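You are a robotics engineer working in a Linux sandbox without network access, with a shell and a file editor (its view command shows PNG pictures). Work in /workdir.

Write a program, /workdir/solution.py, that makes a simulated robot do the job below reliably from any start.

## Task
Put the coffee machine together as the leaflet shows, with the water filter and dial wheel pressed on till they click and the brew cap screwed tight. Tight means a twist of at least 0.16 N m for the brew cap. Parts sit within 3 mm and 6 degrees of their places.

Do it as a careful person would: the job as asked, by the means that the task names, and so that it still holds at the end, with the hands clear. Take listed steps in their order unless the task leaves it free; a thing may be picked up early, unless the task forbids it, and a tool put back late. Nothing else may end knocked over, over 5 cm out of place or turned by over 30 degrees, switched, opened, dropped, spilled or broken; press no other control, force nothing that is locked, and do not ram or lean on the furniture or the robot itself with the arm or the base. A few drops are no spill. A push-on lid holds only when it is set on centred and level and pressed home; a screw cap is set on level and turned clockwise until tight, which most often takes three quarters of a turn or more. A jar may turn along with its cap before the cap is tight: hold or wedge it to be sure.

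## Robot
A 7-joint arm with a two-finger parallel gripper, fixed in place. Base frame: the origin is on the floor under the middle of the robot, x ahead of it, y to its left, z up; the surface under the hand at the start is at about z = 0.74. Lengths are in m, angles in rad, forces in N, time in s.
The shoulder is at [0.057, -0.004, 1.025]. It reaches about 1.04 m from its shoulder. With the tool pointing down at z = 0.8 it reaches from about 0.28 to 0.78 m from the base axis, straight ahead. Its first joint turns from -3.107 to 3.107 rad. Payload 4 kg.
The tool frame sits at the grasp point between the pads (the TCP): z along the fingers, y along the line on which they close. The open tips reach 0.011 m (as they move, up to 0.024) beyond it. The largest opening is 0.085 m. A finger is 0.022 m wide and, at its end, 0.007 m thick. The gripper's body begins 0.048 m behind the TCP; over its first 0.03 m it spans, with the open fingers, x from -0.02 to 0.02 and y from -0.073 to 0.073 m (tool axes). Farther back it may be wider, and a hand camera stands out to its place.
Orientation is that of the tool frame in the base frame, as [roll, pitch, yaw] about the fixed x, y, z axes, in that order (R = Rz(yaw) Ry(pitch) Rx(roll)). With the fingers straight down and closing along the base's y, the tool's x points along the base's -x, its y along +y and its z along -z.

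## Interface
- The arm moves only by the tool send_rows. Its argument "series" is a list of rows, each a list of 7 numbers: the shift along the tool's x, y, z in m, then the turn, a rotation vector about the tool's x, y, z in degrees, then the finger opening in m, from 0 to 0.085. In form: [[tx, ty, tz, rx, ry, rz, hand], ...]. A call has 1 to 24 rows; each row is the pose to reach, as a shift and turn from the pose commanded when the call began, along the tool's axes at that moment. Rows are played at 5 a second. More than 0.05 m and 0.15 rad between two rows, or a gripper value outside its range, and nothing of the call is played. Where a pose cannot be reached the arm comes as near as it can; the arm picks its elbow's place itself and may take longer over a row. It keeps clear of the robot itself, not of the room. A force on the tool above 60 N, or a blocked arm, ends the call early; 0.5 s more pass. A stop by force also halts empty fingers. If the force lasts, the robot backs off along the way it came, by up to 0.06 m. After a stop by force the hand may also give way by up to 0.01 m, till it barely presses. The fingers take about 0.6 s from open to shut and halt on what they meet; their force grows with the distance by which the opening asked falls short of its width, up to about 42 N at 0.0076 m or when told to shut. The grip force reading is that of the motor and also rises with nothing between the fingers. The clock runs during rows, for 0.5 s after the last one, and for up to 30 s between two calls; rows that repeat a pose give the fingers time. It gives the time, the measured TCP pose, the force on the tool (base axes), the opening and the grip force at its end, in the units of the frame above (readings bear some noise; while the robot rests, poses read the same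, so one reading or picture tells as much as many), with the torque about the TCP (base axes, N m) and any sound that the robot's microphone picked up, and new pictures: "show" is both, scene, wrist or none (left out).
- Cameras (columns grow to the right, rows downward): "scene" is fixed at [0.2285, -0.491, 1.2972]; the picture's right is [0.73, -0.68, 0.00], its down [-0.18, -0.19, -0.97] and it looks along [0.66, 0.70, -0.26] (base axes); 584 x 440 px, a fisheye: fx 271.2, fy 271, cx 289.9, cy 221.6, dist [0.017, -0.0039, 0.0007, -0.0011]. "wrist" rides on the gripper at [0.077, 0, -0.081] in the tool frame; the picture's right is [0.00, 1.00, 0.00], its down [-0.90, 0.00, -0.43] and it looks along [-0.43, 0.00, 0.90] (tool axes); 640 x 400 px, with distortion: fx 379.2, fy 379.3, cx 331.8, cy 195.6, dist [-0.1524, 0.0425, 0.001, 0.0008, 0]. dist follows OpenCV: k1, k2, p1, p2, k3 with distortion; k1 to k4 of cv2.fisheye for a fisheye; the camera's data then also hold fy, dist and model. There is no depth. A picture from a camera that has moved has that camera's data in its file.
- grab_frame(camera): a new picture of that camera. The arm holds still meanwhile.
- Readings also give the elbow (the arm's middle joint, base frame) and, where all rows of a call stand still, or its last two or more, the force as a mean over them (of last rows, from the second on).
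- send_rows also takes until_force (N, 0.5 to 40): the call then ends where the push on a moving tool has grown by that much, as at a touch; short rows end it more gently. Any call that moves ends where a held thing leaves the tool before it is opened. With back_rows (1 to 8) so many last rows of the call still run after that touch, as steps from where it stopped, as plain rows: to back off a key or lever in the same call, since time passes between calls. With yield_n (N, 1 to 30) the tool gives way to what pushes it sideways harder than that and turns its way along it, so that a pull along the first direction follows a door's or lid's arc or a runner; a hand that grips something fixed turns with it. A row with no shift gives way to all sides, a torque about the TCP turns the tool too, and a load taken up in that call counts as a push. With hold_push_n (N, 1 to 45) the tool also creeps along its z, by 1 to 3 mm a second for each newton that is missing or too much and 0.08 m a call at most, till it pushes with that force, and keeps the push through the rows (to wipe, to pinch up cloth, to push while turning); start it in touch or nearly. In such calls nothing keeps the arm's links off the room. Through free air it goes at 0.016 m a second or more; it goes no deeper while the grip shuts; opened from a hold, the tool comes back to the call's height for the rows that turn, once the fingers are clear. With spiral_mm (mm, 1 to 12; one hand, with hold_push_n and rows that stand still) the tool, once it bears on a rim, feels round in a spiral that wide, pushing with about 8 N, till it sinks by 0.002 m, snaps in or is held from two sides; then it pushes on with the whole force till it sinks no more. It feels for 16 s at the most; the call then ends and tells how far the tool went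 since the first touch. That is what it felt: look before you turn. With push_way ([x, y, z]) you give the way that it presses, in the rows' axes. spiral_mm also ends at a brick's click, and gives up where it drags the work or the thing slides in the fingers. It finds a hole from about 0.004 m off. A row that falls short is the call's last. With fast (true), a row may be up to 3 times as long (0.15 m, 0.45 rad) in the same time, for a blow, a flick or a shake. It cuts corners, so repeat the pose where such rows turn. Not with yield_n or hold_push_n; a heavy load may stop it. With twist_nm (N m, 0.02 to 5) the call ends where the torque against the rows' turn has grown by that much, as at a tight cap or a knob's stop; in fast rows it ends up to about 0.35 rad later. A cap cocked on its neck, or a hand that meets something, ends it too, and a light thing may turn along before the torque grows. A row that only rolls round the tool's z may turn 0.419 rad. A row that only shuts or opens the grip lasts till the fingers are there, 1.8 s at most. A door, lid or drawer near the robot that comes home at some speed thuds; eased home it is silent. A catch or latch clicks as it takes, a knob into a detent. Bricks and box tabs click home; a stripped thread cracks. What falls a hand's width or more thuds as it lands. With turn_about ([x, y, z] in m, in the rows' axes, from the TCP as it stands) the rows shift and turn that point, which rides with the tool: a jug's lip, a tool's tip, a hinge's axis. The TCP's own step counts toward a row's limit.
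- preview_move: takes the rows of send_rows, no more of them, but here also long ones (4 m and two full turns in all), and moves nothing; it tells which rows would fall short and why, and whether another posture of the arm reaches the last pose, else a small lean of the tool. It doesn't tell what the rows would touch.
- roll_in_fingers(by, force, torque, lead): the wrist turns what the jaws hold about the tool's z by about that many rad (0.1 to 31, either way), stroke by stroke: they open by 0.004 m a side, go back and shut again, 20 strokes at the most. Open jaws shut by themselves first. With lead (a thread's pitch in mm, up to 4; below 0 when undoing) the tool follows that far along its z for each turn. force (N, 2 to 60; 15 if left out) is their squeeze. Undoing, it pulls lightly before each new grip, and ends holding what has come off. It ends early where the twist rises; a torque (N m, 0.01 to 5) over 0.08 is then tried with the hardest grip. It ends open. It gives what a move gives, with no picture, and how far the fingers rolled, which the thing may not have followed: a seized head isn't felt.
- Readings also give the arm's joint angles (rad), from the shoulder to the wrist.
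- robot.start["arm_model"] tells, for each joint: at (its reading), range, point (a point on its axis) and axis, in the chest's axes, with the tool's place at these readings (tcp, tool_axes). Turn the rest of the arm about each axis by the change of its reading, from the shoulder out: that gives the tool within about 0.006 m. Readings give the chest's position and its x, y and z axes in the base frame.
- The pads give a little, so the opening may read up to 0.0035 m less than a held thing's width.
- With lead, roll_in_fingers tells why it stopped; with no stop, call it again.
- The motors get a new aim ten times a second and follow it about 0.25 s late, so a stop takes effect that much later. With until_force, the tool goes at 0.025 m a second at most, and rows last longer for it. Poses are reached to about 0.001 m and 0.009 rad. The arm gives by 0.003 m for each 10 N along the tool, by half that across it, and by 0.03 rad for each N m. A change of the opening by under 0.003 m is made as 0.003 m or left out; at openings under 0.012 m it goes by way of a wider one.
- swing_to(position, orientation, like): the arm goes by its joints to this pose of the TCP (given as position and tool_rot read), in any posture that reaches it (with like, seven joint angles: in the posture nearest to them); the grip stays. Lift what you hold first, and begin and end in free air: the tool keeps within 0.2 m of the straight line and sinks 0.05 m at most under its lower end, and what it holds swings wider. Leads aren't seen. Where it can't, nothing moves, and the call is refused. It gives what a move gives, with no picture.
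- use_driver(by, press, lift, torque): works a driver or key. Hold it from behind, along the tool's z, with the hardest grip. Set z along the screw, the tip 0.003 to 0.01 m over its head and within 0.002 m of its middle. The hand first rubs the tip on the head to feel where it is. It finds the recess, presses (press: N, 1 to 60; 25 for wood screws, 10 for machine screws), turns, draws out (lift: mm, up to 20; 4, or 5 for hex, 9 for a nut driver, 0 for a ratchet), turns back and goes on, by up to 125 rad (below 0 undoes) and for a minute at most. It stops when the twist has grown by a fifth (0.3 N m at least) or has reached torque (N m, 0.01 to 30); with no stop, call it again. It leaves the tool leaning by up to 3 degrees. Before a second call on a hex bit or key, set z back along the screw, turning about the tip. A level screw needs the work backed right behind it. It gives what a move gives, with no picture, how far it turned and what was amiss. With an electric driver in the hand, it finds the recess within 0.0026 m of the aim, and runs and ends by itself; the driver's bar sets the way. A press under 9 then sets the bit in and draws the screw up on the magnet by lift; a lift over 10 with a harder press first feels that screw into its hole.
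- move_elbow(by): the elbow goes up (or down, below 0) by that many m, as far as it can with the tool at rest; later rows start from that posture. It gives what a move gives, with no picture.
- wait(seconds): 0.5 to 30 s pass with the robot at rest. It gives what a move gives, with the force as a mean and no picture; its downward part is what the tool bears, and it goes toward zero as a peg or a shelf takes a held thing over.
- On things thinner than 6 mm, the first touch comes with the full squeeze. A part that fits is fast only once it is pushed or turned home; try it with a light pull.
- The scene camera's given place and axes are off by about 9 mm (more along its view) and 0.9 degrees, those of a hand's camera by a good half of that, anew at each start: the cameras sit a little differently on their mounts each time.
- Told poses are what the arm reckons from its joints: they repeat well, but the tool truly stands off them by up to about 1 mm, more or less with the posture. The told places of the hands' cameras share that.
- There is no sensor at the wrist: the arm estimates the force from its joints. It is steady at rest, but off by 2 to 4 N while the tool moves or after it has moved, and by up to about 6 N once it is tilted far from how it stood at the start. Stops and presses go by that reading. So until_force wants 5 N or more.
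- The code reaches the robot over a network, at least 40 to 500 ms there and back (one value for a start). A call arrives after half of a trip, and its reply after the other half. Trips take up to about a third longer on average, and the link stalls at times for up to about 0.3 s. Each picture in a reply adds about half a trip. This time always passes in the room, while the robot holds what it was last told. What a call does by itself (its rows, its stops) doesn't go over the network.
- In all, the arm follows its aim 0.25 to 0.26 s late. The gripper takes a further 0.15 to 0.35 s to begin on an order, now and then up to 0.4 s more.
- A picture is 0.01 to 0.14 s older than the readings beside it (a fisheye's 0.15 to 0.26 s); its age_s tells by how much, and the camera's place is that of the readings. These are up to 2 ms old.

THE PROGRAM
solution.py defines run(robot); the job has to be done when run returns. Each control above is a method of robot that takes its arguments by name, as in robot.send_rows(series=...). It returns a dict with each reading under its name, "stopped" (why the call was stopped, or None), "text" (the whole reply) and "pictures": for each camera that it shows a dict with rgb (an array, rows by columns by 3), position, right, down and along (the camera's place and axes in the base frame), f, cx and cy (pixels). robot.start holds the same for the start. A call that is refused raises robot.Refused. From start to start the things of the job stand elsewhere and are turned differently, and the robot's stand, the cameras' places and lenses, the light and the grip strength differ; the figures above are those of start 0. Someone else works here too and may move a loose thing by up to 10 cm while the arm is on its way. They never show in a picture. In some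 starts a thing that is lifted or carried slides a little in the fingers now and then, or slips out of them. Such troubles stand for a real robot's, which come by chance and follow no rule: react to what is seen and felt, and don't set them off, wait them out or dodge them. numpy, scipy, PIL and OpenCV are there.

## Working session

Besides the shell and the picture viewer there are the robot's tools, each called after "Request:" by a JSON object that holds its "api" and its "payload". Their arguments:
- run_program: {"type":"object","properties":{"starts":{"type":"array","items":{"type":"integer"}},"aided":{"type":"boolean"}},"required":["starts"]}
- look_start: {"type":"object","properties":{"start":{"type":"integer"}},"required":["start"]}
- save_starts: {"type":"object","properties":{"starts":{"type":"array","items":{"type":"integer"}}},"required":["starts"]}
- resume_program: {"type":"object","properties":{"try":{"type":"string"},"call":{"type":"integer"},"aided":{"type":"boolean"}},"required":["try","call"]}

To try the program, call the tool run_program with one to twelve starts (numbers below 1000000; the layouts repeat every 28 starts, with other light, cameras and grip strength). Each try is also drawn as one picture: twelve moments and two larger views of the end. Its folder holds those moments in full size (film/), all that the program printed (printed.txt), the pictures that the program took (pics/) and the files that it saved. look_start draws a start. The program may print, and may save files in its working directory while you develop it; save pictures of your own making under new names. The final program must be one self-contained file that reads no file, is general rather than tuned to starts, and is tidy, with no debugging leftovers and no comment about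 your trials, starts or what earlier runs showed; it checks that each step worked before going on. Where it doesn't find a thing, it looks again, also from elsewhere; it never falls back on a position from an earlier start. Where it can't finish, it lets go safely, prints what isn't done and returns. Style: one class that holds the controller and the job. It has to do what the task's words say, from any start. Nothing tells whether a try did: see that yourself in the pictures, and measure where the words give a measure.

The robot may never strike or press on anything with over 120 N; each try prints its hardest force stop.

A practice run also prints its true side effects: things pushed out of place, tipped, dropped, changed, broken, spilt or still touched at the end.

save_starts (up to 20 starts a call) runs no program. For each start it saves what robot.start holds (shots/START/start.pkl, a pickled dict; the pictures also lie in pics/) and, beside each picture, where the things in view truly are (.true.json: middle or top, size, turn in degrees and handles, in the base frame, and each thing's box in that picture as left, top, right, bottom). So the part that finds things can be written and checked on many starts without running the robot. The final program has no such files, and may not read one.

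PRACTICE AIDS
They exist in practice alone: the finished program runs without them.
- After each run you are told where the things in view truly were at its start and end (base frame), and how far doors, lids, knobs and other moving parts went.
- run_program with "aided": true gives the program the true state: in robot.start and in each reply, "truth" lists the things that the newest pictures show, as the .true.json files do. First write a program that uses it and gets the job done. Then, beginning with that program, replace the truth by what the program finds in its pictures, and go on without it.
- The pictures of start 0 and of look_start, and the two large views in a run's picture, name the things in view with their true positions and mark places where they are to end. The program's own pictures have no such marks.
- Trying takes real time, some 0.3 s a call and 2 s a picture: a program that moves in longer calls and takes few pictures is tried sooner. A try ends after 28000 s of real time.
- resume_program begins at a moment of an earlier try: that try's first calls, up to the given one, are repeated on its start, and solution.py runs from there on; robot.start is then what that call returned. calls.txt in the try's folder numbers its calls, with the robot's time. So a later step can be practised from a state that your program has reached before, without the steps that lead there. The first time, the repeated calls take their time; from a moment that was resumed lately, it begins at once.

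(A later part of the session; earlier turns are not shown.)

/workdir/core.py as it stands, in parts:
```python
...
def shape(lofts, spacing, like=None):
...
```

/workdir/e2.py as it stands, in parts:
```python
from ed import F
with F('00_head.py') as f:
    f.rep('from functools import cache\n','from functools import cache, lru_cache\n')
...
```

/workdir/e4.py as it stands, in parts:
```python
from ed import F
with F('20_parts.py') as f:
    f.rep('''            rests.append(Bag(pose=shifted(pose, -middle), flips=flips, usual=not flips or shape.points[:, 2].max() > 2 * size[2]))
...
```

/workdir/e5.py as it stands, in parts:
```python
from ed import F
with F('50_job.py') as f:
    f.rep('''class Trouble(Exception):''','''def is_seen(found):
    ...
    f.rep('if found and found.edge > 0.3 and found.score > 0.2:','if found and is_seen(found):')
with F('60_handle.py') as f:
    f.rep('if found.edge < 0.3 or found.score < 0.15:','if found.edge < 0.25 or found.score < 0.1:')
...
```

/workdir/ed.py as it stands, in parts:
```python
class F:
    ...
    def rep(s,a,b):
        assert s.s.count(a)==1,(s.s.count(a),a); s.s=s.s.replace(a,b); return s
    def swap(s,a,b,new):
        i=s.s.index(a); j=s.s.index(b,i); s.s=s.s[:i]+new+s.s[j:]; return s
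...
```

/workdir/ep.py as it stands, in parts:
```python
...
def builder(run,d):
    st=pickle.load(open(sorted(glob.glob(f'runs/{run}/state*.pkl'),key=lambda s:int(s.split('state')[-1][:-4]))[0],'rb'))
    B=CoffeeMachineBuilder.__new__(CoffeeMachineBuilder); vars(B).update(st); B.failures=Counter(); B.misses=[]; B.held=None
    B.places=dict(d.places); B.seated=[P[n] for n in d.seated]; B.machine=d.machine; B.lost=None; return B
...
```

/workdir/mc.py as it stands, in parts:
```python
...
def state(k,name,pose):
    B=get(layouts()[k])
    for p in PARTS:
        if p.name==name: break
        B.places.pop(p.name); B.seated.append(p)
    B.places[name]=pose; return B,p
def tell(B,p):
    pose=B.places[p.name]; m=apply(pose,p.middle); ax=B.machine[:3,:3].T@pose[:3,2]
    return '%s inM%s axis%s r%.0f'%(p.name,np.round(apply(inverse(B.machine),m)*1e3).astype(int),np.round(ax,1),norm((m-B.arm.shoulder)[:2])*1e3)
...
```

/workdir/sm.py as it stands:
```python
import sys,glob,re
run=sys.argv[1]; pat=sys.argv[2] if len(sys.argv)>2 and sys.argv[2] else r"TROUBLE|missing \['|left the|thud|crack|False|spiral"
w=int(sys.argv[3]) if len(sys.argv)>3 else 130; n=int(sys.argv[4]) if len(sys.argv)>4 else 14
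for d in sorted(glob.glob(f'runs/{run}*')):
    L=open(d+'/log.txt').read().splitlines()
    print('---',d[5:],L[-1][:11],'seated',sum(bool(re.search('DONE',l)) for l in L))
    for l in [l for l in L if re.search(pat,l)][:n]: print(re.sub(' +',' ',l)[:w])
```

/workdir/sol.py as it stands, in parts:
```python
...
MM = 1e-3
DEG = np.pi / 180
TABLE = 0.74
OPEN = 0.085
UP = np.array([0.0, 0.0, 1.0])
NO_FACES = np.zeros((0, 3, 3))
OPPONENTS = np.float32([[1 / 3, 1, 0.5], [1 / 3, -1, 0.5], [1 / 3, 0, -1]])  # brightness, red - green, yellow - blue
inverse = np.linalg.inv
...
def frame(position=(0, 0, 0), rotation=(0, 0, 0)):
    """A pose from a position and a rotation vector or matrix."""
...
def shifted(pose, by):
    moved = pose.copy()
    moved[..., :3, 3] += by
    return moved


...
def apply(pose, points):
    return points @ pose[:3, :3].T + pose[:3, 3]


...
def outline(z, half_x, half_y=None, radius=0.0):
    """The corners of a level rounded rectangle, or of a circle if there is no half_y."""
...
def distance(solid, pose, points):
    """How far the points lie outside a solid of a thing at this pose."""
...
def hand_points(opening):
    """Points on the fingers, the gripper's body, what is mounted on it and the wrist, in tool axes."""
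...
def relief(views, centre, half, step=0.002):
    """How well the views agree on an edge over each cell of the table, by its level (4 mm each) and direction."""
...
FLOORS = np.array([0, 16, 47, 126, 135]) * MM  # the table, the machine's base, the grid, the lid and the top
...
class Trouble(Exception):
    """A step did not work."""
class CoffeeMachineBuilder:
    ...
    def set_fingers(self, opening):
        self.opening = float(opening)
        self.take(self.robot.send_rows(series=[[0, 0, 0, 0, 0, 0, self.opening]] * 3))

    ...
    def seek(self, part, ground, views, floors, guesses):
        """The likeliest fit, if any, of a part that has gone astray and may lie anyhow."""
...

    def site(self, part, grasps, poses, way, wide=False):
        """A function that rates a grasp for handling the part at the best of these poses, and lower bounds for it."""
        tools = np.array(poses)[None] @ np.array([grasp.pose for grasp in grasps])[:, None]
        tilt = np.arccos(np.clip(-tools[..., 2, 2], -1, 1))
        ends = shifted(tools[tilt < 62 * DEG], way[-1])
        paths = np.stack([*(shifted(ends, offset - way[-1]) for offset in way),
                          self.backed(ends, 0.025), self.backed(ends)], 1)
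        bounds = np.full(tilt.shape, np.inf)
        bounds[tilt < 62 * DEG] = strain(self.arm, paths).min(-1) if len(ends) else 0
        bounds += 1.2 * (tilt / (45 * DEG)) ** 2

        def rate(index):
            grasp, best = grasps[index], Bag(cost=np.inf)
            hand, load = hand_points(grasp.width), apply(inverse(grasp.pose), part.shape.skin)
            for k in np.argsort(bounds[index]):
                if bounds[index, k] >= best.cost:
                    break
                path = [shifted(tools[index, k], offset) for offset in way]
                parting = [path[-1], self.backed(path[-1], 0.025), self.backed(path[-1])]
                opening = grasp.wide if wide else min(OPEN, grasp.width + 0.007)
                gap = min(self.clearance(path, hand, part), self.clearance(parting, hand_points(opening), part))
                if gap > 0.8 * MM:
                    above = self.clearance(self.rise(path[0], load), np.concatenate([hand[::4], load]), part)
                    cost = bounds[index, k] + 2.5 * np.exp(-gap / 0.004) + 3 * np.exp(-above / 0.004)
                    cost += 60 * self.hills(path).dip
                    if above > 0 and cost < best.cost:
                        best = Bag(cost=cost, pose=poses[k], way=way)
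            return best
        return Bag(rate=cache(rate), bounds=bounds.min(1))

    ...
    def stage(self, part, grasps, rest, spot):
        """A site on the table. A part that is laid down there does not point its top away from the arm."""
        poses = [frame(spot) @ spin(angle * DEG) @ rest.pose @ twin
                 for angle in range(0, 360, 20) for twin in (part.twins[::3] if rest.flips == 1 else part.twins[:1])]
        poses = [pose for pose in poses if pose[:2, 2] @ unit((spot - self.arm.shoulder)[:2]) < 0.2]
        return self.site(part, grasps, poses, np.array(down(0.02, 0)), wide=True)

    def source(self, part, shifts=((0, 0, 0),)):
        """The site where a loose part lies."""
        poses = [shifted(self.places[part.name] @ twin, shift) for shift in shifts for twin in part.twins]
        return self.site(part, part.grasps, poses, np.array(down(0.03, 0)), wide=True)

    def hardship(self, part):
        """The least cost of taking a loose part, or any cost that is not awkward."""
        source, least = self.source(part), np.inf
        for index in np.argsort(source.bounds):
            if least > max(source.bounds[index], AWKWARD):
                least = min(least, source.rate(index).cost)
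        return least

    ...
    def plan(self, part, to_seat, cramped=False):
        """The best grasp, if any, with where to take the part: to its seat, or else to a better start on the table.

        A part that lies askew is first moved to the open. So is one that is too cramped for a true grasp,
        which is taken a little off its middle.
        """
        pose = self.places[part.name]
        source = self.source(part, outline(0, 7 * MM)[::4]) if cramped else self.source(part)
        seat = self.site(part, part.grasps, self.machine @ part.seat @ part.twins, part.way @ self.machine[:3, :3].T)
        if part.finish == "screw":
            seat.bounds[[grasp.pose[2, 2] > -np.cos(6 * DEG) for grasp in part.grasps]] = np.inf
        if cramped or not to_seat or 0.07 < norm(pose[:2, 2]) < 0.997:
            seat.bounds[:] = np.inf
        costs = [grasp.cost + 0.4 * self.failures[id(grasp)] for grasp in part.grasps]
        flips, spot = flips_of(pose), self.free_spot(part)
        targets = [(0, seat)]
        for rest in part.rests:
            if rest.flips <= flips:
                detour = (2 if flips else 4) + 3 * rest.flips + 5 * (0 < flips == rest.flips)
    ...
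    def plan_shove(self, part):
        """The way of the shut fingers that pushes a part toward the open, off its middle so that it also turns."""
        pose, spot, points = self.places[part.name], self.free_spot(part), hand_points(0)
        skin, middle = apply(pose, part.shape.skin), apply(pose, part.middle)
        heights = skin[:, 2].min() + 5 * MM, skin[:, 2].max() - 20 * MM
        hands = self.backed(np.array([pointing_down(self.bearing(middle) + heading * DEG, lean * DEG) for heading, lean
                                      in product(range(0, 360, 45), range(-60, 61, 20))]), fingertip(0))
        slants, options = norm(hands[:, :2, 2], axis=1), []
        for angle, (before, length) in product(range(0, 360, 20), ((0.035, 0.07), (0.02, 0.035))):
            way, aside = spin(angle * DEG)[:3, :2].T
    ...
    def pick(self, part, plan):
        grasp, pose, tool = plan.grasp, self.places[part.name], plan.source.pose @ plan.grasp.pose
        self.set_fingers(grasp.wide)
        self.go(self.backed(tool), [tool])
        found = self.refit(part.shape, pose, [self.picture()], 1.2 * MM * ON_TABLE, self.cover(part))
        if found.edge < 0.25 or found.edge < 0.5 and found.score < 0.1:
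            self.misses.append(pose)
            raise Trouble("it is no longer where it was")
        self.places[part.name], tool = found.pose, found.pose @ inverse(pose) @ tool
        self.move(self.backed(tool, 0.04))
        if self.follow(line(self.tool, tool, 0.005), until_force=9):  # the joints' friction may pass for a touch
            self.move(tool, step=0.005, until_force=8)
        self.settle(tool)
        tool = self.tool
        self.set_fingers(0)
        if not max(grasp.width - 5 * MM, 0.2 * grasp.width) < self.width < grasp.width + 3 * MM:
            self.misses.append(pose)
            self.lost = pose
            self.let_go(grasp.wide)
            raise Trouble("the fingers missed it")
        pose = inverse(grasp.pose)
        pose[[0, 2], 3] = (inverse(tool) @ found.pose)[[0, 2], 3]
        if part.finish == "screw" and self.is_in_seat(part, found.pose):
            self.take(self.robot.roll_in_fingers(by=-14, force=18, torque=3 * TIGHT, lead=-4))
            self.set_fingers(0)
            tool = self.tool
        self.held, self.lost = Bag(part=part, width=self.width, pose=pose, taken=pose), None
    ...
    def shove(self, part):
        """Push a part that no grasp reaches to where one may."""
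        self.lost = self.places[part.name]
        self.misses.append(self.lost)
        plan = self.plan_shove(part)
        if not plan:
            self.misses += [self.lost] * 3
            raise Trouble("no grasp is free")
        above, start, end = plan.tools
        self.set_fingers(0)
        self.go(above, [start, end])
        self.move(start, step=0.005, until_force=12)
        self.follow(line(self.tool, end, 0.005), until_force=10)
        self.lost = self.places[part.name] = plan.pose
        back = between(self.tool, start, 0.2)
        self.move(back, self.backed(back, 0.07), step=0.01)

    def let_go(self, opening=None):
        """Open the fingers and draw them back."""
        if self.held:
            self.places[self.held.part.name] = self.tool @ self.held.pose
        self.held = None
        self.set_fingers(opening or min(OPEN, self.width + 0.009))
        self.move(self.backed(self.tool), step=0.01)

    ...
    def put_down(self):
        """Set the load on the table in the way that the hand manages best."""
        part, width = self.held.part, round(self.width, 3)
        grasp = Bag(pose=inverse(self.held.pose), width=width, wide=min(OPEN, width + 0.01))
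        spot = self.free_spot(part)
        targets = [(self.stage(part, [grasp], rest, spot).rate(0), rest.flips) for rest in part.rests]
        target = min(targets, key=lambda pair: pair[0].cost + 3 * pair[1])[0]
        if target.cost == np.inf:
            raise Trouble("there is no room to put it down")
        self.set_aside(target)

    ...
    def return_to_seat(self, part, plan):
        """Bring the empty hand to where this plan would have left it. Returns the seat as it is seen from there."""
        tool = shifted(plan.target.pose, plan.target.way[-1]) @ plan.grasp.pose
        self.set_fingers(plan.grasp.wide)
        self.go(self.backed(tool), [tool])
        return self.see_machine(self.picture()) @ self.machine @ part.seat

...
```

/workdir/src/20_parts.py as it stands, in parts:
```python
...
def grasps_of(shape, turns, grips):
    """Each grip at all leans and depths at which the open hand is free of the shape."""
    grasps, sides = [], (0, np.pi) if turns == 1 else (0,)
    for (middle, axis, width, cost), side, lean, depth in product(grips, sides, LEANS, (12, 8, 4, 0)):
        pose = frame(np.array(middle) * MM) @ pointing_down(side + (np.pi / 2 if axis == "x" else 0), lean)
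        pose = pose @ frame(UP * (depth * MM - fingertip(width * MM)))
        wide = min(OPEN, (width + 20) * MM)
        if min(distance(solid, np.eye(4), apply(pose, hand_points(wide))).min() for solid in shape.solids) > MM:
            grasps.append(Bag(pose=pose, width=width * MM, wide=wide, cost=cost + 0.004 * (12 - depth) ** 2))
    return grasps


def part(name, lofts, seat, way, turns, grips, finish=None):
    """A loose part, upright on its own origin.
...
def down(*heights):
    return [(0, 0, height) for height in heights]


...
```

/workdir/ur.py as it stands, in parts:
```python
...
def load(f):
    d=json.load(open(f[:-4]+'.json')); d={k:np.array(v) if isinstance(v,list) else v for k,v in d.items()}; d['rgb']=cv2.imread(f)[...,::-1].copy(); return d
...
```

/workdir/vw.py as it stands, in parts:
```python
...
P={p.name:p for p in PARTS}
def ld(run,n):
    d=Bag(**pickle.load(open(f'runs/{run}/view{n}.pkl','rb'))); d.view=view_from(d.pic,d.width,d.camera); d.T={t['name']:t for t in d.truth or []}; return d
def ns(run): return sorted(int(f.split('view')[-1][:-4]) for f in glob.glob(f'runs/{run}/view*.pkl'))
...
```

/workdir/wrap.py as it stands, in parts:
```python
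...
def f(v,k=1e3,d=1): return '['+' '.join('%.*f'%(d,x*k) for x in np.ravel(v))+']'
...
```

```bash
cd /workdir; grep -A60 'STATE coffee spout' runs/025_start101/log.txt | cut -c1-190 | head -70; echo; grep -A40 'STATE water filter' runs/025_start111/log.txt | cut -c1-190 | head -50; echo; grep -A30 'STATE tank lid' runs/025_start108/log.txt | cut -c1-190 | head -32
```

```text
 905  2597 == STATE coffee spout
 913  2613 located coffee spout [386 -358 740] up0 err[0.7 0.6 0.0] yaw-0.2 tilt0 e0.76 c0.86
 913  2613 plan w24 lean-0 at[0 24 23] g0.6 s0.0 t0.6 1s
 923  2636 picked width 24.1 force 29.1
 923  2636   road n35 30 25 25 25 25 25 25 31 47 104 160 160
 927  2649 DROP road coffee spout at [-51 -33 169] seat [-52 -33 134]
 928  2650 !! TROUBLE dropped on purpose in insert < bring < bring
 936  2670   SEEK [389 -12 772] up0 e0.60 c0.91 r0.50 true [142 -15 781] 122  27s
 947  2719   SEEK [398 18 756] up0 e0.33 c0.96 r0.32 true [142 -15 781] 122  28s
 947  2719   inspect failed coffee spout e0.33 c0.96
 965  2786   SEEK [827 -16 752] up90 e0.44 c0.76 r0.31 true [142 -15 781] 122  12s
 976  2830   SEEK [769 23 756] up180 e0.29 c0.91 r0.22 true [142 -15 781] 122  14s
 976  2830   inspect failed coffee spout e0.29 c0.91
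 983  2866   SEEK [575 -248 752] up90 e0.58 c0.93 r0.49 true [142 -15 781] 122  20s
 993  2914   SEEK [592 -163 803] up12 e0.26 c0.75 r0.14 true [142 -15 781] 122  29s
 993  2914   inspect failed coffee spout e0.26 c0.75
1011  2990   SEEK [603 575 756] up11 e0.41 c0.98 r0.35 true [142 -15 781] 122  8s
1022  3029   SEEK [668 573 758] up13 e0.26 c0.71 r0.16 true [142 -15 781] 122  11s
1022  3029   inspect failed coffee spout e0.26 c0.71
1041  3080   SEEK [761 18 752] up90 e0.36 c0.98 r0.33 true [142 -15 781] 122  18s
1052  3133   SEEK [771 20 754] up104 e0.32 c0.89 r0.25 true [142 -15 781] 122  15s
1052  3133 located coffee spout [787 21 758] up104 err[629.2 34.9 -27.3] yaw96.2 tilt122 e0.32 c0.89
1052  3133 plan w78 lean90 at[0 0 23] g2.1 s0.5 t0.1 STAGE 1s
1057  3163 !! TROUBLE it is no longer where it was in pick < pick < bring
1069  3197   SEEK [772 17 753] up102 e0.30 c0.88 r0.19 true [142 -15 781] 122  15s
1069  3197 located coffee spout [787 19 756] up102 err[629.7 32.5 -28.3] yaw102.9 tilt122 e0.30 c0.88
1069  3197 plan w78 lean-90 at[0 0 23] g2.1 s0.9 t0.1 STAGE 1s
1081  3249 !! TROUBLE the fingers missed it in pick < pick < bring
1093  3280   SEEK None true [142 -15 781] 122  12s
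1093  3280   inspect failed coffee spout None
1100  3309   SEEK [540 -236 758] up6 e0.34 c0.99 r0.30 true [142 -15 781] 122  12s
1111  3343   SEEK None true [142 -15 781] 122  30s
1111  3343   inspect failed coffee spout None
1128  3406   SEEK [408 563 758] up18 e0.49 c0.75 r0.33 true [142 -15 781] 122  12s
1139  3449   SEEK None true [142 -15 781] 122  14s
1139  3449   inspect failed coffee spout None
1146  3490   SEEK [552 -230 770] up89 e0.69 c0.99 r0.51 true [142 -15 781] 122  13s
1157  3525   SEEK [599 -170 798] up81 e0.28 c0.65 r0.14 true [142 -15 781] 122  33s
1157  3525   inspect failed coffee spout e0.28 c0.65
1175  3598   SEEK [730 574 755] up10 e0.34 c0.91 r0.27 true [142 -15 781] 122  7s
1186  3644   SEEK [669 575 760] up17 e0.33 c0.95 r0.28 true [142 -15 781] 122  14s
1186  3644 located coffee spout [669 579 745] up17 err[527.4 589.6 -20.8] yaw-176.2 tilt122 e0.33 c0.95
1186  3644 plan w24 lean-10 at[0 24 23] g0.6 s0.9 t0.1 STAGE 1s
1191  3676 !! TROUBLE it is no longer where it was in pick < pick < bring
1204  3707   SEEK [716 573 758] up13 e0.26 c0.78 r0.18 true [142 -15 781] 122  14s
1204  3707   inspect failed coffee spout e0.26 c0.78
1211  3746   SEEK [991 -172 757] up6 e0.32 c0.93 r0.24 true [142 -15 781] 122  13s
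1222  3794   SEEK None true [142 -15 781] 122  14s
1222  3794   inspect failed coffee spout None
1240  3840   SEEK [462 -733 756] up0 e0.36 c0.79 r0.28 true [142 -15 781] 122  12s
1252  3885   SEEK None true [142 -15 781] 122  13s
1252  3885   inspect failed coffee spout None
1260  3930   SEEK [553 -224 799] up92 e0.71 c0.98 r0.52 true [142 -15 781] 122  13s
1271  3963   SEEK [596 -169 800] up2 e0.27 c0.69 r0.15 true [142 -15 781] 122  31s
1271  3963   inspect failed coffee spout e0.27 c0.69
1289  4036   SEEK [757 576 756] up0 e0.38 c0.97 r0.37 true [142 -15 781] 122  6s
1300  4081   SEEK [741 574 756] up0 e0.26 c0.94 r0.24 true [142 -15 781] 122  13s
1300  4081   inspect failed coffee spout e0.26 c0.94
1318  4126   SEEK [321 -728 756] up0 e0.33 c0.59 r0.18 true [142 -15 781] 122  16s
1330  4171   SEEK None true [142 -15 781] 122  12s
1330  4171   inspect failed coffee spout None

 472  1124 == STATE water filter
 478  1133 located water filter [513 -333 758] up90 err[0.6 -0.0 0.0] tilt90 e0.66 c0.89
 478  1133 plan w14 lean45 at[0 -3 87] g0.3 s1.6 t1.2 STAGE 6s
 490  1158 picked width 13.9 force 27.9
 490  1158   road n40 30 28 28 28 28 27 27 27 26 25 25 25 25 20
 494  1169   load same [-0.4 0.7] t-1.0 e0.46>0.45 err[0.4 0.1 -0.3] tilt0
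 497  1175   > send_rows stopped=stopped in row 14: the force on the tool changed by as much  {} F [-1.2, 1.6, 2.6] at [0.5151, -0.3263, 0.8448]
 497  1175   advance short 3.0 off [0.2 -0.5 3.0] F [-1.2 1.6 2.6]
 497  1175   letgo at [300.9 -15.1 -11.0][-0.3 0.1 104.6] F [-1.2 1.6 2.6]
 507  1190 located water filter [515 -340 740] up0 err[0.4 0.7 0.3] tilt0 e0.55 c0.85
 507  1190 plan w14 lean-0 at[0 -0 82] g0.1 s0.0 t0.2 4s
 519  1214 picked width 13.9 force 28.3
 519  1214   road n30 29 25 25 25 25 25 25 25 146 147
 523  1224   > send_rows stopped=None {'heard': 'thud'} F [-1.3, 0.7, -0.1] at [0.6061, -0.0531, 0.9857]
 523  1224 DROP road water filter at [59 72 187] seat [59 72 60]
 524  1226 !! TROUBLE dropped on purpose in insert < bring < bring
 531  1243   SEEK [608 -30 813] up13 e0.51 c0.88 r0.40 true [607 -30 808] 13  13s
 537  1265   SEEK [607 -30 808] up12 e0.48 c0.76 r0.32 true [607 -30 808] 13  12s
 537  1265 located water filter [607 -41 760] up12 err[0.3 -0.3 0.3] tilt13 e0.48 c0.76
 537  1265 plan NONE
 537  1265 plan NONE
 537  1265 !! TROUBLE no grasp is free in shove < bring < bring
 543  1302   SEEK [608 -31 809] up13 e0.49 c0.85 r0.15 true [607 -30 808] 13  13s
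 543  1302 located water filter [607 -41 761] up13 err[0.6 -0.8 1.0] tilt13 e0.49 c0.85
 543  1302 plan NONE
 543  1302 plan NONE
 543  1302 !! TROUBLE no grasp is free in shove < bring < bring
 549  1342   SEEK [607 -25 828] up16 e0.28 c0.68 r0.16 true [607 -30 808] 13  13s
 549  1342   inspect failed water filter e0.28 c0.68
 555  1377   SEEK [608 -30 813] up13 e0.52 c0.87 r0.07 true [607 -30 808] 13  12s
 561  1397   SEEK [607 -30 808] up12 e0.50 c0.76 r0.06 true [607 -30 808] 13  12s
 561  1397 located water filter [607 -41 760] up12 err[0.4 -0.4 0.4] tilt13 e0.50 c0.76
 561  1397 plan NONE
 561  1397 plan NONE
 561  1397 !! TROUBLE no grasp is free in shove < bring < bring
 567  1434   SEEK [607 -30 808] up12 e0.50 c0.86 r0.03 true [607 -30 808] 13  11s
 567  1434 located water filter [607 -41 760] up12 err[0.5 -0.4 0.4] tilt13 e0.50 c0.86
 567  1434 plan NONE
 567  1434 plan NONE
 567  1434 !! TROUBLE no grasp is free in shove < bring < bring
 567  1434 FAILED water filter TRUE c[36 69 68] exp[59 72 60] ft[15 121] yaw109 tilt13

 552  1477 == STATE tank lid
 561  1499 located tank lid [579 -262 740] up0 err[0.6 -0.3 0.6] yaw0.7 tilt0 e0.73 c0.98
 561  1499 plan w14 lean-0 at[0 -0 12] g0.3 s0.1 t0.2 0s
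 571  1519 picked width 13.9 force 30.4
 571  1519   road n17 29 40 73 76 146 147
 574  1524 DROP road tank lid at [86 2 160] seat [59 72 129]
 575  1525 !! TROUBLE dropped on purpose in insert < bring < bring
 583  1545   SEEK [446 -130 762] up5 e0.71 c0.86 r0.50 true [624 -59 767] 21  14s
 594  1580   SEEK [460 -116 769] up172 e0.55 c0.89 r0.33 true [624 -59 767] 21  13s
 594  1580 located tank lid [458 -116 782] up172 err[-163.7 -56.7 2.2] yaw-63.8 tilt21 e0.55 c0.89
 594  1580 plan NONE
 594  1580 plan NONE
 594  1580 !! TROUBLE no grasp is free in shove < bring < bring
 602  1608   SEEK [470 -131 760] up10 e0.38 c0.97 r0.30 true [624 -59 767] 21  14s
 602  1608   inspect failed tank lid e0.38 c0.97
 609  1640   SEEK [626 -59 768] up22 e0.68 c0.99 r0.55 true [624 -59 767] 21  15s
 618  1684   SEEK [625 -59 766] up20 e0.58 c0.99 r0.50 true [624 -59 767] 21  13s
 618  1684 located tank lid [620 -59 755] up20 err[0.6 -0.4 -0.5] yaw-0.2 tilt21 e0.58 c0.99
 618  1684 plan w40 lean-10 at[0 1 12] g1.0 s1.0 t0.3 STAGE 1s
 628  1720 picked width 39.9 force 30.8
 628  1720   road n18 77 53 27 25 25 25
 631  1726   load same [-0.1 0.3] t0.6 e0.72>0.71 err[0.5 0.0 0.3] yaw0.6 tilt0
 635  1733   > send_rows stopped=stopped in row 13: the force on the tool changed by as much  {} F [-0.1, -0.3, 1.6] at [0.5605, -0.2827, 0.7749]
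 635  1733   advance short 3.3 off [0.4 0.1 3.3] F [-0.1 -0.3 1.6]
 635  1733   letgo at [-13.6 -309.2 -115.7][-0.0 -0.0 -1.6] F [-0.1 -0.3 1.6]
 646  1761 located tank lid [561 -280 740] up0 err[0.8 -0.0 0.6] yaw0.1 tilt0 e0.74 c0.97
 646  1761 plan w14 lean5 at[-0 -0 12] g0.3 s0.2 t0.2 0s
 657  1783 picked width 13.9 force 30.7
 657  1783   road n17 29 40 73 76 146 147
 660  1789   load same [-0.0 -0.1] t0.0 e0.63>0.63 err[0.1 1.0 0.1] yaw-0.1 tilt0
 660  1789   machine seen [0.7 -0.3 0.1][-0.0 0.0 -0.0] e0.55 n465 
```

```bash
cd /workdir; cp -r src src_v8; cat > e6.py <<'EOF'
from ed import F
with F('20_parts.py') as f:
    f.rep('''        wide = min(OPEN, (width + 20) * MM)
        if min(distance(solid, np.eye(4), apply(pose, hand_points(wide))).min() for solid in shape.solids) > MM:
            grasps.append(Bag(pose=pose, width=width * MM, wide=wide, cost=cost + 0.004 * (12 - depth) ** 2))
''','''        hand = apply(pose, hand_points(min(OPEN, width * MM + AMPLE)))
        if min(distance(solid, np.eye(4), hand).min() for solid in shape.solids) > MM:
            grasps.append(Bag(pose=pose, width=width * MM, cost=cost + 0.004 * (12 - depth) ** 2))
''')
with F('00_head.py') as f:
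    f.rep('''OPEN = 0.085
''','''OPEN = 0.085
AMPLE, SCANT = 0.02, 0.007  # how much wider than a part the fingers open on the table, and in a tight spot
''')
with F('50_job.py') as f:
    f.swap('''    def site(self''','''        ends = shifted(tools[tilt''','''    def site(self, part, grasps, poses, way, margin, offsets=((0, 0, 0),)):
        """A function that rates a grasp for handling the part at the best of these poses, and lower bounds for it.

        The tool may stand off the true grasp by one of the offsets. Each finger keeps half the margin from the part.
        """
        poses, offsets = zip(*((shifted(pose, offset), offset) for offset in offsets for pose in poses))
        tools = np.array(poses)[None] @ np.array([grasp.pose for grasp in grasps])[:, None]
        spans = np.array([[grasp.width] for grasp in grasps]) + 2 * np.abs((tools[..., :3, 1] * offsets).sum(-1))
        tilt = np.arccos(np.clip(-tools[..., 2, 2], -1, 1))
        usable = (tilt < 62 * DEG) & (spans < OPEN - 3 * MM)
''')
    f.rep("shifted(tools[tilt < 62 * DEG], way[-1])","shifted(tools[usable], way[-1])")
    f.rep("bounds[tilt < 62 * DEG] =","bounds[usable] =")
    f.rep("opening = grasp.wide if wide else min(OPEN, grasp.width + 0.007)","opening = min(OPEN, round(spans[index, k] + margin, 4))")
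    f.rep("best = Bag(cost=cost, pose=poses[k], way=way)","best = Bag(cost=cost, pose=poses[k], way=way, opening=opening)")
    f.rep('''np.array(down(0.02, 0)), wide=True)''','''np.array(down(0.02, 0)), AMPLE)''')
    f.swap('''    def source(self''','''    def hardship(''','''    def source(self, part, cramped=False):
        """The site where a loose part lies. A cramped one may be taken a little off its middle."""
        fingers = (SCANT, [np.zeros(3), *outline(0, 7 * MM)[::4]]) if cramped else (AMPLE,)
        return self.site(part, part.grasps, self.places[part.name] @ part.twins, np.array(down(0.03, 0)), *fingers)

''')
    f.swap('''        A part that lies askew is first''','''        if part.finish == "screw":
            seat.bounds''','''        A part that lies askew or cramped is first moved to the open.
        """
        pose, source, way = self.places[part.name], self.source(part, cramped), part.way @ self.machine[:3, :3].T
        seat = self.site(part, part.grasps, self.machine @ part.seat @ part.twins, way, SCANT)
''')
with F('60_handle.py') as f:
    f.s=f.s.replace("self.set_fingers(grasp.wide)","self.set_fingers(plan.source.opening)").replace("self.let_go(grasp.wide)","self.let_go(plan.source.opening)").replace("self.set_fingers(plan.grasp.wide)","self.set_fingers(plan.source.opening)")
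    f.rep('''        part, width = self.held.part, round(self.width, 3)
        grasp = Bag(pose=inverse(self.held.pose), width=width, wide=min(OPEN, width + 0.01))
''','''        part, grasp = self.held.part, Bag(pose=inverse(self.held.pose), width=round(self.width, 3))
''')
EOF
python3 e6.py; python3 build.py; grep -n 'wide\b' sol.py; grep -n '.\{121,\}' sol.py
cat > t21.py <<'EOF'
from mc import *
import ep,resource
def go(B,p):
    t0=time.process_time(); how='plan'; pl=B.plan(p,True)
    if not pl: pl=B.plan(p,True,cramped=True); how='cramped'
    if pl: print(how,'cost%.1f open%.1f w%.1f'%(pl.cost,pl.source.opening*1e3,pl.grasp.width*1e3),np.round((pl.source.pose-B.places[p.name])[:3,3]*1e3),tell(B,p),'%.0fs'%(time.process_time()-t0),resource.getrusage(0).ru_maxrss//1024,'MB',flush=True)
    else: print('none',tell(B,p))
p=P['water filter']
for n in (537,543):
    D=[ep.ld('025_start111',m) for m in [m for m in ep.ns('025_start111') if m<=n][-3:]]; B=ep.builder('025_start111',D[-1]); V=[d.view for d in D]; c=np.array([.607,-.030,.808]); B.lost=frame(c); g=B.places.pop(p.name)
    B.places[p.name]=B.seek(p,relief(V,c,.12),V,FLOORS,[g]).pose; go(B,p)
EOF
OMP_NUM_THREADS=1 timeout 500 python3 t21.py
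```

```text
805:        """Open the fingers wide, as soon as there is room for that."""
cramped cost8.7 open21.3 w13.8 [ 0. -7.  0.] water filter inM[36 68 68] axis[-0.2 -0.1  1. ] r548 81s 358 MB
cramped cost7.8 open21.0 w13.8 [ 0. -7.  0.] water filter inM[37 69 69] axis[-0.2 -0.1  1. ] r549 72s 365 MB
```

```bash
cd /workdir; cat > mc4.py <<'EOF'
from mc import *
want={(1,'tank lid'),(10,'coffee capsule'),(14,'coffee capsule'),(17,'coffee capsule'),(18,'water tank'),(19,'coffee capsule'),(19,'drip cup'),(20,'dial wheel'),(21,'coffee spout'),(23,'coffee capsule'),(25,'coffee spout'),(25,'water tank'),(3,'coffee spout'),(7,'coffee spout'),(27,'coffee capsule'),(9,'coffee capsule'),(24,'dial wheel')}
H=[h for s in (1,2) for h in pickle.load(open('hard%d.pkl'%s,'rb')) if h[:2] in want]
for k,name,fell,pose in H[int(sys.argv[1])::2]:
    B,p=state(k,name,pose); t0=time.process_time(); pl=B.plan(p,True,cramped=True)
    print(k,pl and 'cost%.1f open%.1f w%.1f'%(pl.cost,pl.source.opening*1e3,pl.grasp.width*1e3),tell(B,p),'%.0fs'%(time.process_time()-t0),flush=True)
EOF
(OMP_NUM_THREADS=1 timeout 400 python3 mc4.py 0 > o0.txt 2>&1 &) ; OMP_NUM_THREADS=1 timeout 400 python3 mc4.py 1 > o1.txt 2>&1; while pgrep -f mc4.py >/dev/null; do sleep 3; done; cat o0.txt o1.txt | sort -n; python3 sm.py 025_ 'NOROAD|SHOVE|INSEAT' 150 | head -40
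```

```text
1 cost18.2 open79.1 w58.2 tank lid inM[ 91 270  13] axis[ 0.  0. -1.] r742 0s
3 None coffee spout inM[-141   -2   12] axis[ 0.9 -0.5  0. ] r532 1s
7 None coffee spout inM[159 -33  12] axis[-0.2  1.   0. ] r532 0s
9 None coffee capsule inM[-105  135   16] axis[-0.7 -0.7  0. ] r639 8s
10 cost12.4 open41.1 w32.0 coffee capsule inM[-135   29   16] axis[ 0.6 -0.8  0. ] r542 7s
14 cost10.4 open39.8 w32.0 coffee capsule inM[-39 144  15] axis[-0. -0. -1.] r569 15s
17 cost12.6 open45.5 w32.0 coffee capsule inM[-132   58   16] axis[0.3 1.  0. ] r454 7s
18 None water tank inM[176 183  57] axis[-0.  0. -1.] r711 0s
18 None water tank inM[243 207  29] axis[-0.1  1.   0. ] r752 0s
18 cost19.6 open72.4 w58.0 water tank inM[147 121  57] axis[ 0.  0. -1.] r644 0s
19 cost11.3 open52.8 w32.0 coffee capsule inM[-69 161  15] axis[ 0.  0. -1.] r637 13s
19 cost7.6 open23.8 w3.0 drip cup inM[-77 171  29] axis[-0.7 -0.7  0. ] r647 1s
20 cost13.3 open46.6 w32.2 dial wheel inM[  44 -132   16] axis[-0.4 -0.9  0. ] r285 8s
21 None coffee spout inM[-72 183  12] axis[1.  0.1 0. ] r577 1s
23 cost12.9 open41.7 w32.0 coffee capsule inM[-134   44   15] axis[0. 0. 1.] r247 25s
24 cost10.4 open43.8 w32.2 dial wheel inM[-146   84    9] axis[0. 0. 1.] r301 34s
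24 cost11.7 open40.2 w32.2 dial wheel inM[-127  -17   10] axis[-0. -0. -1.] r327 17s
25 None coffee spout inM[ 89 174  12] axis[-1.   0.2  0. ] r621 1s
25 None water tank inM[ 56 279  57] axis[-0.  0. -1.] r708 0s
25 None water tank inM[-51 240  29] axis[0.6 0.8 0. ] r774 0s
25 cost19.5 open76.3 w58.0 water tank inM[-79 262  57] axis[ 0.  0. -1.] r810 0s
27 None coffee capsule inM[-72 155  16] axis[0.3 0.9 0. ] r660 7s
--- 025_start101 1348  4234  seated 10
--- 025_start102  911  2483  seated 11
 766 2064 INSEAT
--- 025_start108  964  2603  seated 11
 366 967 INSEAT
--- 025_start110  950  2590  seated 11
 398 1017 INSEAT
 442 1166 INSEAT
 720 1949 INSEAT
--- 025_start111  567  1434  seated 5
 311 765 INSEAT
--- 025_start121  728  1945  seated 11
 325 819 INSEAT
 460 1168 INSEAT
```

```bash
cd /workdir; grep -h 'SLID' runs/024_*/log.txt runs/025_*/log.txt | cut -c1-120; grep -h 'road n' runs/024_*/log.txt runs/025_*/log.txt | wc -l; grep -h 'stopped=' runs/025_*/log.txt | sed 's/.*stopped=//; s/row [0-9]*/row/' | cut -c1-55 | sort | uniq -c | sort -rn | head; grep -h 'advance short' runs/024_*/log.txt runs/025_*/log.txt | awk '{print $5}' | sort -n | awk '{a[NR]=$1} END{print NR,a[1],a[int(NR*.1)],a[int(NR/2)],a[int(NR*.9)],a[NR]}'; grep -h 'spiral' runs/024_*/log.txt runs/025_*/log.txt | wc -l;  grep -h '  check' runs/024_*/log.txt runs/025_*/log.txt | grep -v 'calls[0-3] True' | cut -c1-170
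```

```text
  57   137   load SLID [1.0 1.4] t4.3 e0.27>0.59 err[1.8 0.7 1.0] yaw0.2 tilt4
  61   148   load SLID [-0.8 0.7] t0.1 e0.58>0.59 err[0.4 1.2 0.8] yaw0.1 tilt0
 263   625   load SLID [0.0 6.1] t-0.3 e0.14>0.35 err[0.5 -1.8 -0.5] yaw0.1 tilt0
 267   632   load SLID [0.1 -0.1] t0.4 e0.31>0.32 err[-1.0 -1.0 -0.1] yaw0.2 tilt0
  58   127   load SLID [-0.4 2.6] t-4.3 e0.26>0.44 err[-0.1 -0.4 -0.6] yaw0.1 tilt4
  62   137   load SLID [-0.2 -0.1] t-2.5 e0.40>0.40 err[0.2 -0.0 -1.0] yaw0.0 tilt1
 195   393   load SLID [-0.2 -0.1] t-4.8 e0.40>0.63 err[-0.5 -0.3 -0.3] tilt4
 197   395   load SLID [-0.1 0.3] t0.3 e0.61>0.62 err[-0.6 0.3 -0.2] tilt4
 201   404   load SLID [-0.2 0.4] t0.4 e0.58>0.59 err[-0.2 -0.6 -0.3] tilt1
 144   387   load SLID [0.6 2.1] t3.7 e0.32>0.47 err[-0.8 -0.7 -0.0] yaw-0.5 tilt4
 148   400   load SLID [-0.8 1.0] t-0.1 e0.63>0.63 err[0.1 0.8 -0.2] yaw0.2 tilt0
 209   530   load SLID [0.5 2.9] t0.5 e0.39>0.93 err[-0.3 -0.2 0.3] yaw0.4 tilt0
 213   543   load SLID [-0.2 0.4] t-0.0 e0.89>0.89 err[-0.5 0.4 0.2] yaw0.0 tilt0
 286   693   load SLID [-0.2 0.5] t-4.9 e0.29>0.52 err[-0.2 -0.2 0.1] tilt4
 288   696   load SLID [-0.2 0.5] t0.2 e0.47>0.48 err[0.1 -0.1 -0.3] tilt4
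 359   873   load SLID [0.2 2.8] t0.6 e0.43>0.62 err[0.2 -0.2 0.9] yaw-0.5 tilt1
 362   880   load SLID [-0.1 0.1] t-0.1 e0.59>0.60 err[-0.6 0.3 -0.1] yaw0.2 tilt0
 578  1512   load SLID [-6.1 -2.2] t-7.0 e0.14>0.31 err[-1.5 2.9 -0.4] tilt5
 582  1524   load SLID [-0.4 0.2] t-0.2 e0.34>0.34 err[-1.5 -2.7 -0.5] tilt4
 670  1702   load SLID [0.8 3.7] t0.5 e0.27>0.50 err[-0.1 0.9 0.8] tilt1
 674  1709   load SLID [-0.5 0.5] t-0.7 e0.52>0.52 err[-0.3 0.0 0.4] tilt0
 586  1683   load SLID [0.4 7.0] t0.1 e0.18>0.63 err[-0.1 -0.6 0.2] yaw0.3 tilt0
 590  1691   load SLID [0.1 0.0] t0.4 e0.66>0.66 err[-0.3 -0.3 -0.4] yaw0.2 tilt0
 865  2462   load SLID [-1.0 15.1] t1.0 e0.21>0.77 err[0.0 -1.3 0.6] tilt1
 869  2475   load SLID [-0.3 0.2] t-0.8 e0.76>0.77 err[0.6 0.5 1.0] tilt1
  91   260   load SLID [-2.4 10.3] t-2.0 e0.14>0.54 err[0.5 0.4 1.4] yaw0.1 tilt0
  95   271   load SLID [0.3 2.5] t2.0 e0.48>0.55 err[-0.5 0.2 1.8] yaw-0.2 tilt2
 657  1785   load SLID [-0.7 -0.0] t-3.2 e0.53>0.65 err[-0.0 -0.1 0.2] tilt2
 659  1788   load SLID [-0.1 -0.1] t-0.7 e0.68>0.68 err[-0.0 0.2 -0.1] tilt3
 662  1795   load SLID [-0.0 -0.2] t-0.3 e0.62>0.62 err[-0.2 0.2 -0.1] tilt0
 286   764   load SLID [1.8 -2.6] t5.0 e0.66>0.82 err[1.0 0.7 -3.1] yaw-1.0 tilt11
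 292   769   load SLID [-1.0 -1.3] t-4.7 e0.25>0.54 err[0.1 -0.3 0.0] tilt7
 356   868   load SLID [-0.2 0.0] t-4.5 e0.30>0.44 err[-0.1 -1.1 -0.6] tilt3
 358   871   load SLID [0.1 -0.3] t-0.1 e0.39>0.39 err[0.1 -0.8 -0.8] tilt3
 362   881   load SLID [0.1 0.2] t1.3 e0.35>0.36 err[0.7 -0.7 -1.3] tilt2
260
     41 stopped in row: the force on the tool changed by as muc
     10 the twist at the wrist rose to the torque asked for {'f
      7 stopped in row: the held thing left the tool; the comma
      1 stopped in row: it sank and bears again, or is held fro
      1 None {'the tool went since the first touch': [0.0008, -
      1 None {'heard': 'thud'} F [0.4, -0.8, -1.2] at [0.361, 0
      1 None {'heard': 'thud'} F [-2.3, -1.0, 0.1] at [0.5193, 
      1 None {'heard': 'thud'} F [-1.3, 0.7, -0.1] at [0.6061, 
      1 None {'heard': 'thud'} F [-0.8, -1.7, -0.2] at [0.5613,
      1 None {'heard': 'thud'} F [-0.4, 1.3, 0.8] at [0.6199, 0
200 -1.8 -1.0 1.0 5.6 15.5
10
 208   520   check drip grid [-0.1 -0.2 -0.4] [0.4 0.5 0.1] e0.87 c0.61 n1686 calls6 True TRUE c[-52 -68 40] exp[-52 -67 40] ft[33 47] yaw-180 tilt0
 207   462   check drip grid [-0.3 -0.5 0.2] [0.3 0.2 0.8] e0.80 c0.54 n1649 calls6 True TRUE c[-52 -67 40] exp[-52 -67 40] ft[33 47] yaw-180 tilt0
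 427   909   check coffee capsule [-1.0 0.1 0.5] [-1.3 -0.7 0.0] e0.57 c0.68 n144 calls5 True TRUE c[-52 72 160] exp[-52 70 160] ft[145 175] yaw-56 tilt0
 135   310   check drip grid [0.6 -0.1 -0.5] [0.6 -0.5 -0.1] e0.87 c0.40 n1675 calls6 True TRUE c[-52 -68 40] exp[-52 -67 40] ft[33 47] yaw-180 tilt0
 206   453   check water tank [-0.5 0.2 -0.3] [-0.1 0.2 -0.4] e0.43 c0.61 n1828 calls9 True TRUE c[59 71 64] exp[59 72 65] ft[7 122] yaw-1 tilt0
 465  1131   check coffee spout [-0.4 -0.7 1.5] [3.8 0.6 0.0] e0.75 c0.76 n698 calls6 True TRUE c[-53 -33 134] exp[-52 -33 134] ft[116 153] yaw0 tilt4
 169   344   check drip grid [0.8 0.5 -1.0] [1.1 -0.0 -0.2] e0.89 c0.51 n1608 calls6 True TRUE c[-52 -68 40] exp[-52 -67 40] ft[33 47] yaw-180 tilt0
 490   971   check coffee spout [0.2 -0.3 1.2] [3.7 0.5 -0.0] e0.84 c0.71 n704 calls6 True TRUE c[-52 -33 134] exp[-52 -33 134] ft[116 153] yaw0 tilt4
 259   641   check drip grid [0.0 1.8 -1.0] [0.9 -0.3 -0.2] e0.86 c0.53 n1629 calls6 True TRUE c[-54 -66 40] exp[-52 -67 40] ft[33 47] yaw179 tilt0
 135   315   check drip grid [0.4 0.9 -0.4] [0.5 0.7 0.4] e0.89 c0.50 n1684 calls6 True TRUE c[-52 -66 40] exp[-52 -67 40] ft[33 47] yaw0 tilt0
 209   466   check drip grid [-1.5 0.8 0.1] [0.4 -0.1 0.0] e0.82 c0.59 n1399 calls6 True TRUE c[-53 -66 40] exp[-52 -67 40] ft[33 47] yaw0 tilt0
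 813  2040   check coffee spout [-0.7 -0.9 2.2] [3.5 -1.0 -0.3] e0.58 c0.84 n671 calls7 True TRUE c[-52 -33 134] exp[-52 -33 134] ft[116 153] yaw0 tilt4
 256   779   check drip grid [0.5 0.2 -0.3] [0.6 0.4 0.2] e0.91 c0.52 n1685 calls6 True TRUE c[-51 -69 40] exp[-52 -67 40] ft[33 47] yaw-180 tilt0
 775  2099   check coffee capsule [0.5 1.5 0.5] [0.2 0.0 -0.1] e0.57 c0.70 n141 calls5 True TRUE c[-52 71 160] exp[-52 70 160] ft[145 175] yaw-152 tilt0
 270   670   check drip grid [-0.2 1.3 -0.6] [0.9 -0.2 -0.2] e0.78 c0.36 n1637 calls6 True TRUE c[-54 -66 40] exp[-52 -67 40] ft[33 47] yaw-180 tilt0
 230   578   check drip grid [0.8 0.4 -0.7] [0.7 -0.2 0.1] e0.88 c0.35 n1621 calls6 True TRUE c[-52 -68 40] exp[-52 -67 40] ft[33 47] yaw-180 tilt0
 728  1945   check coffee spout [0.2 -0.5 1.0] [3.8 0.5 0.0] e0.79 c0.74 n667 calls7 True TRUE c[-51 -34 134] exp[-52 -33 134] ft[116 153] yaw0 tilt4
```

```bash
cd /workdir; cat > e6.py <<'EOF'
from ed import F
with F('60_handle.py') as f:
    f.rep('''        self.misses.append(self.lost)
        plan = self.plan_shove(part)
        if not plan:
            self.misses += [self.lost] * 3
            raise Trouble("no grasp is free")
''','''        plan = self.plan_shove(part)
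        self.misses += [self.lost] * (1 if plan else 4)  # what cannot even be touched is likely a false find
        if not plan:
            raise Trouble("no grasp is free")
''')
with F('50_job.py') as f:
    f.rep('''"""The way of the shut fingers that pushes a part toward the open, off its middle so that it also turns."""''',
          '''"""A way, if any, for the shut fingers to push a part toward the open, off its middle so that it turns."""''')
EOF
python3 e6.py; python3 build.py; grep -n '.\{121,\}' sol.py; cp -r src src_v9; cp sol.py solution.py; python3 -c "
import ast,sys
t=ast.parse(open('solution.py').read())
defs=[n.name for n in ast.walk(t) if isinstance(n,(ast.FunctionDef,ast.ClassDef))]+[x.id for n in t.body if isinstance(n,ast.Assign) for tt in n.targets for x in ast.walk(tt) if isinstance(x,ast.Name)]
import re; s=open('solution.py').read()
print('unused',[d for d in defs if len(re.findall(r'\b'+d+r'\b',s))<2])
"; grep -n 'open(\|pickle\|truth\|import' solution.py; wc solution.py
```

```text
unused ['run', '__init__']
11:from collections import Counter
12:from functools import cache, lru_cache
13:from itertools import product
14:from types import SimpleNamespace as Bag
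16:import cv2
17:import numpy as np
18:from scipy.ndimage import gaussian_filter1d, maximum_filter1d
19:from scipy.sparse import csgraph, csr_matrix
20:from scipy.spatial import KDTree
21:from scipy.spatial.transform import Rotation, Slerp
 1678 11400 92381 solution.py
```

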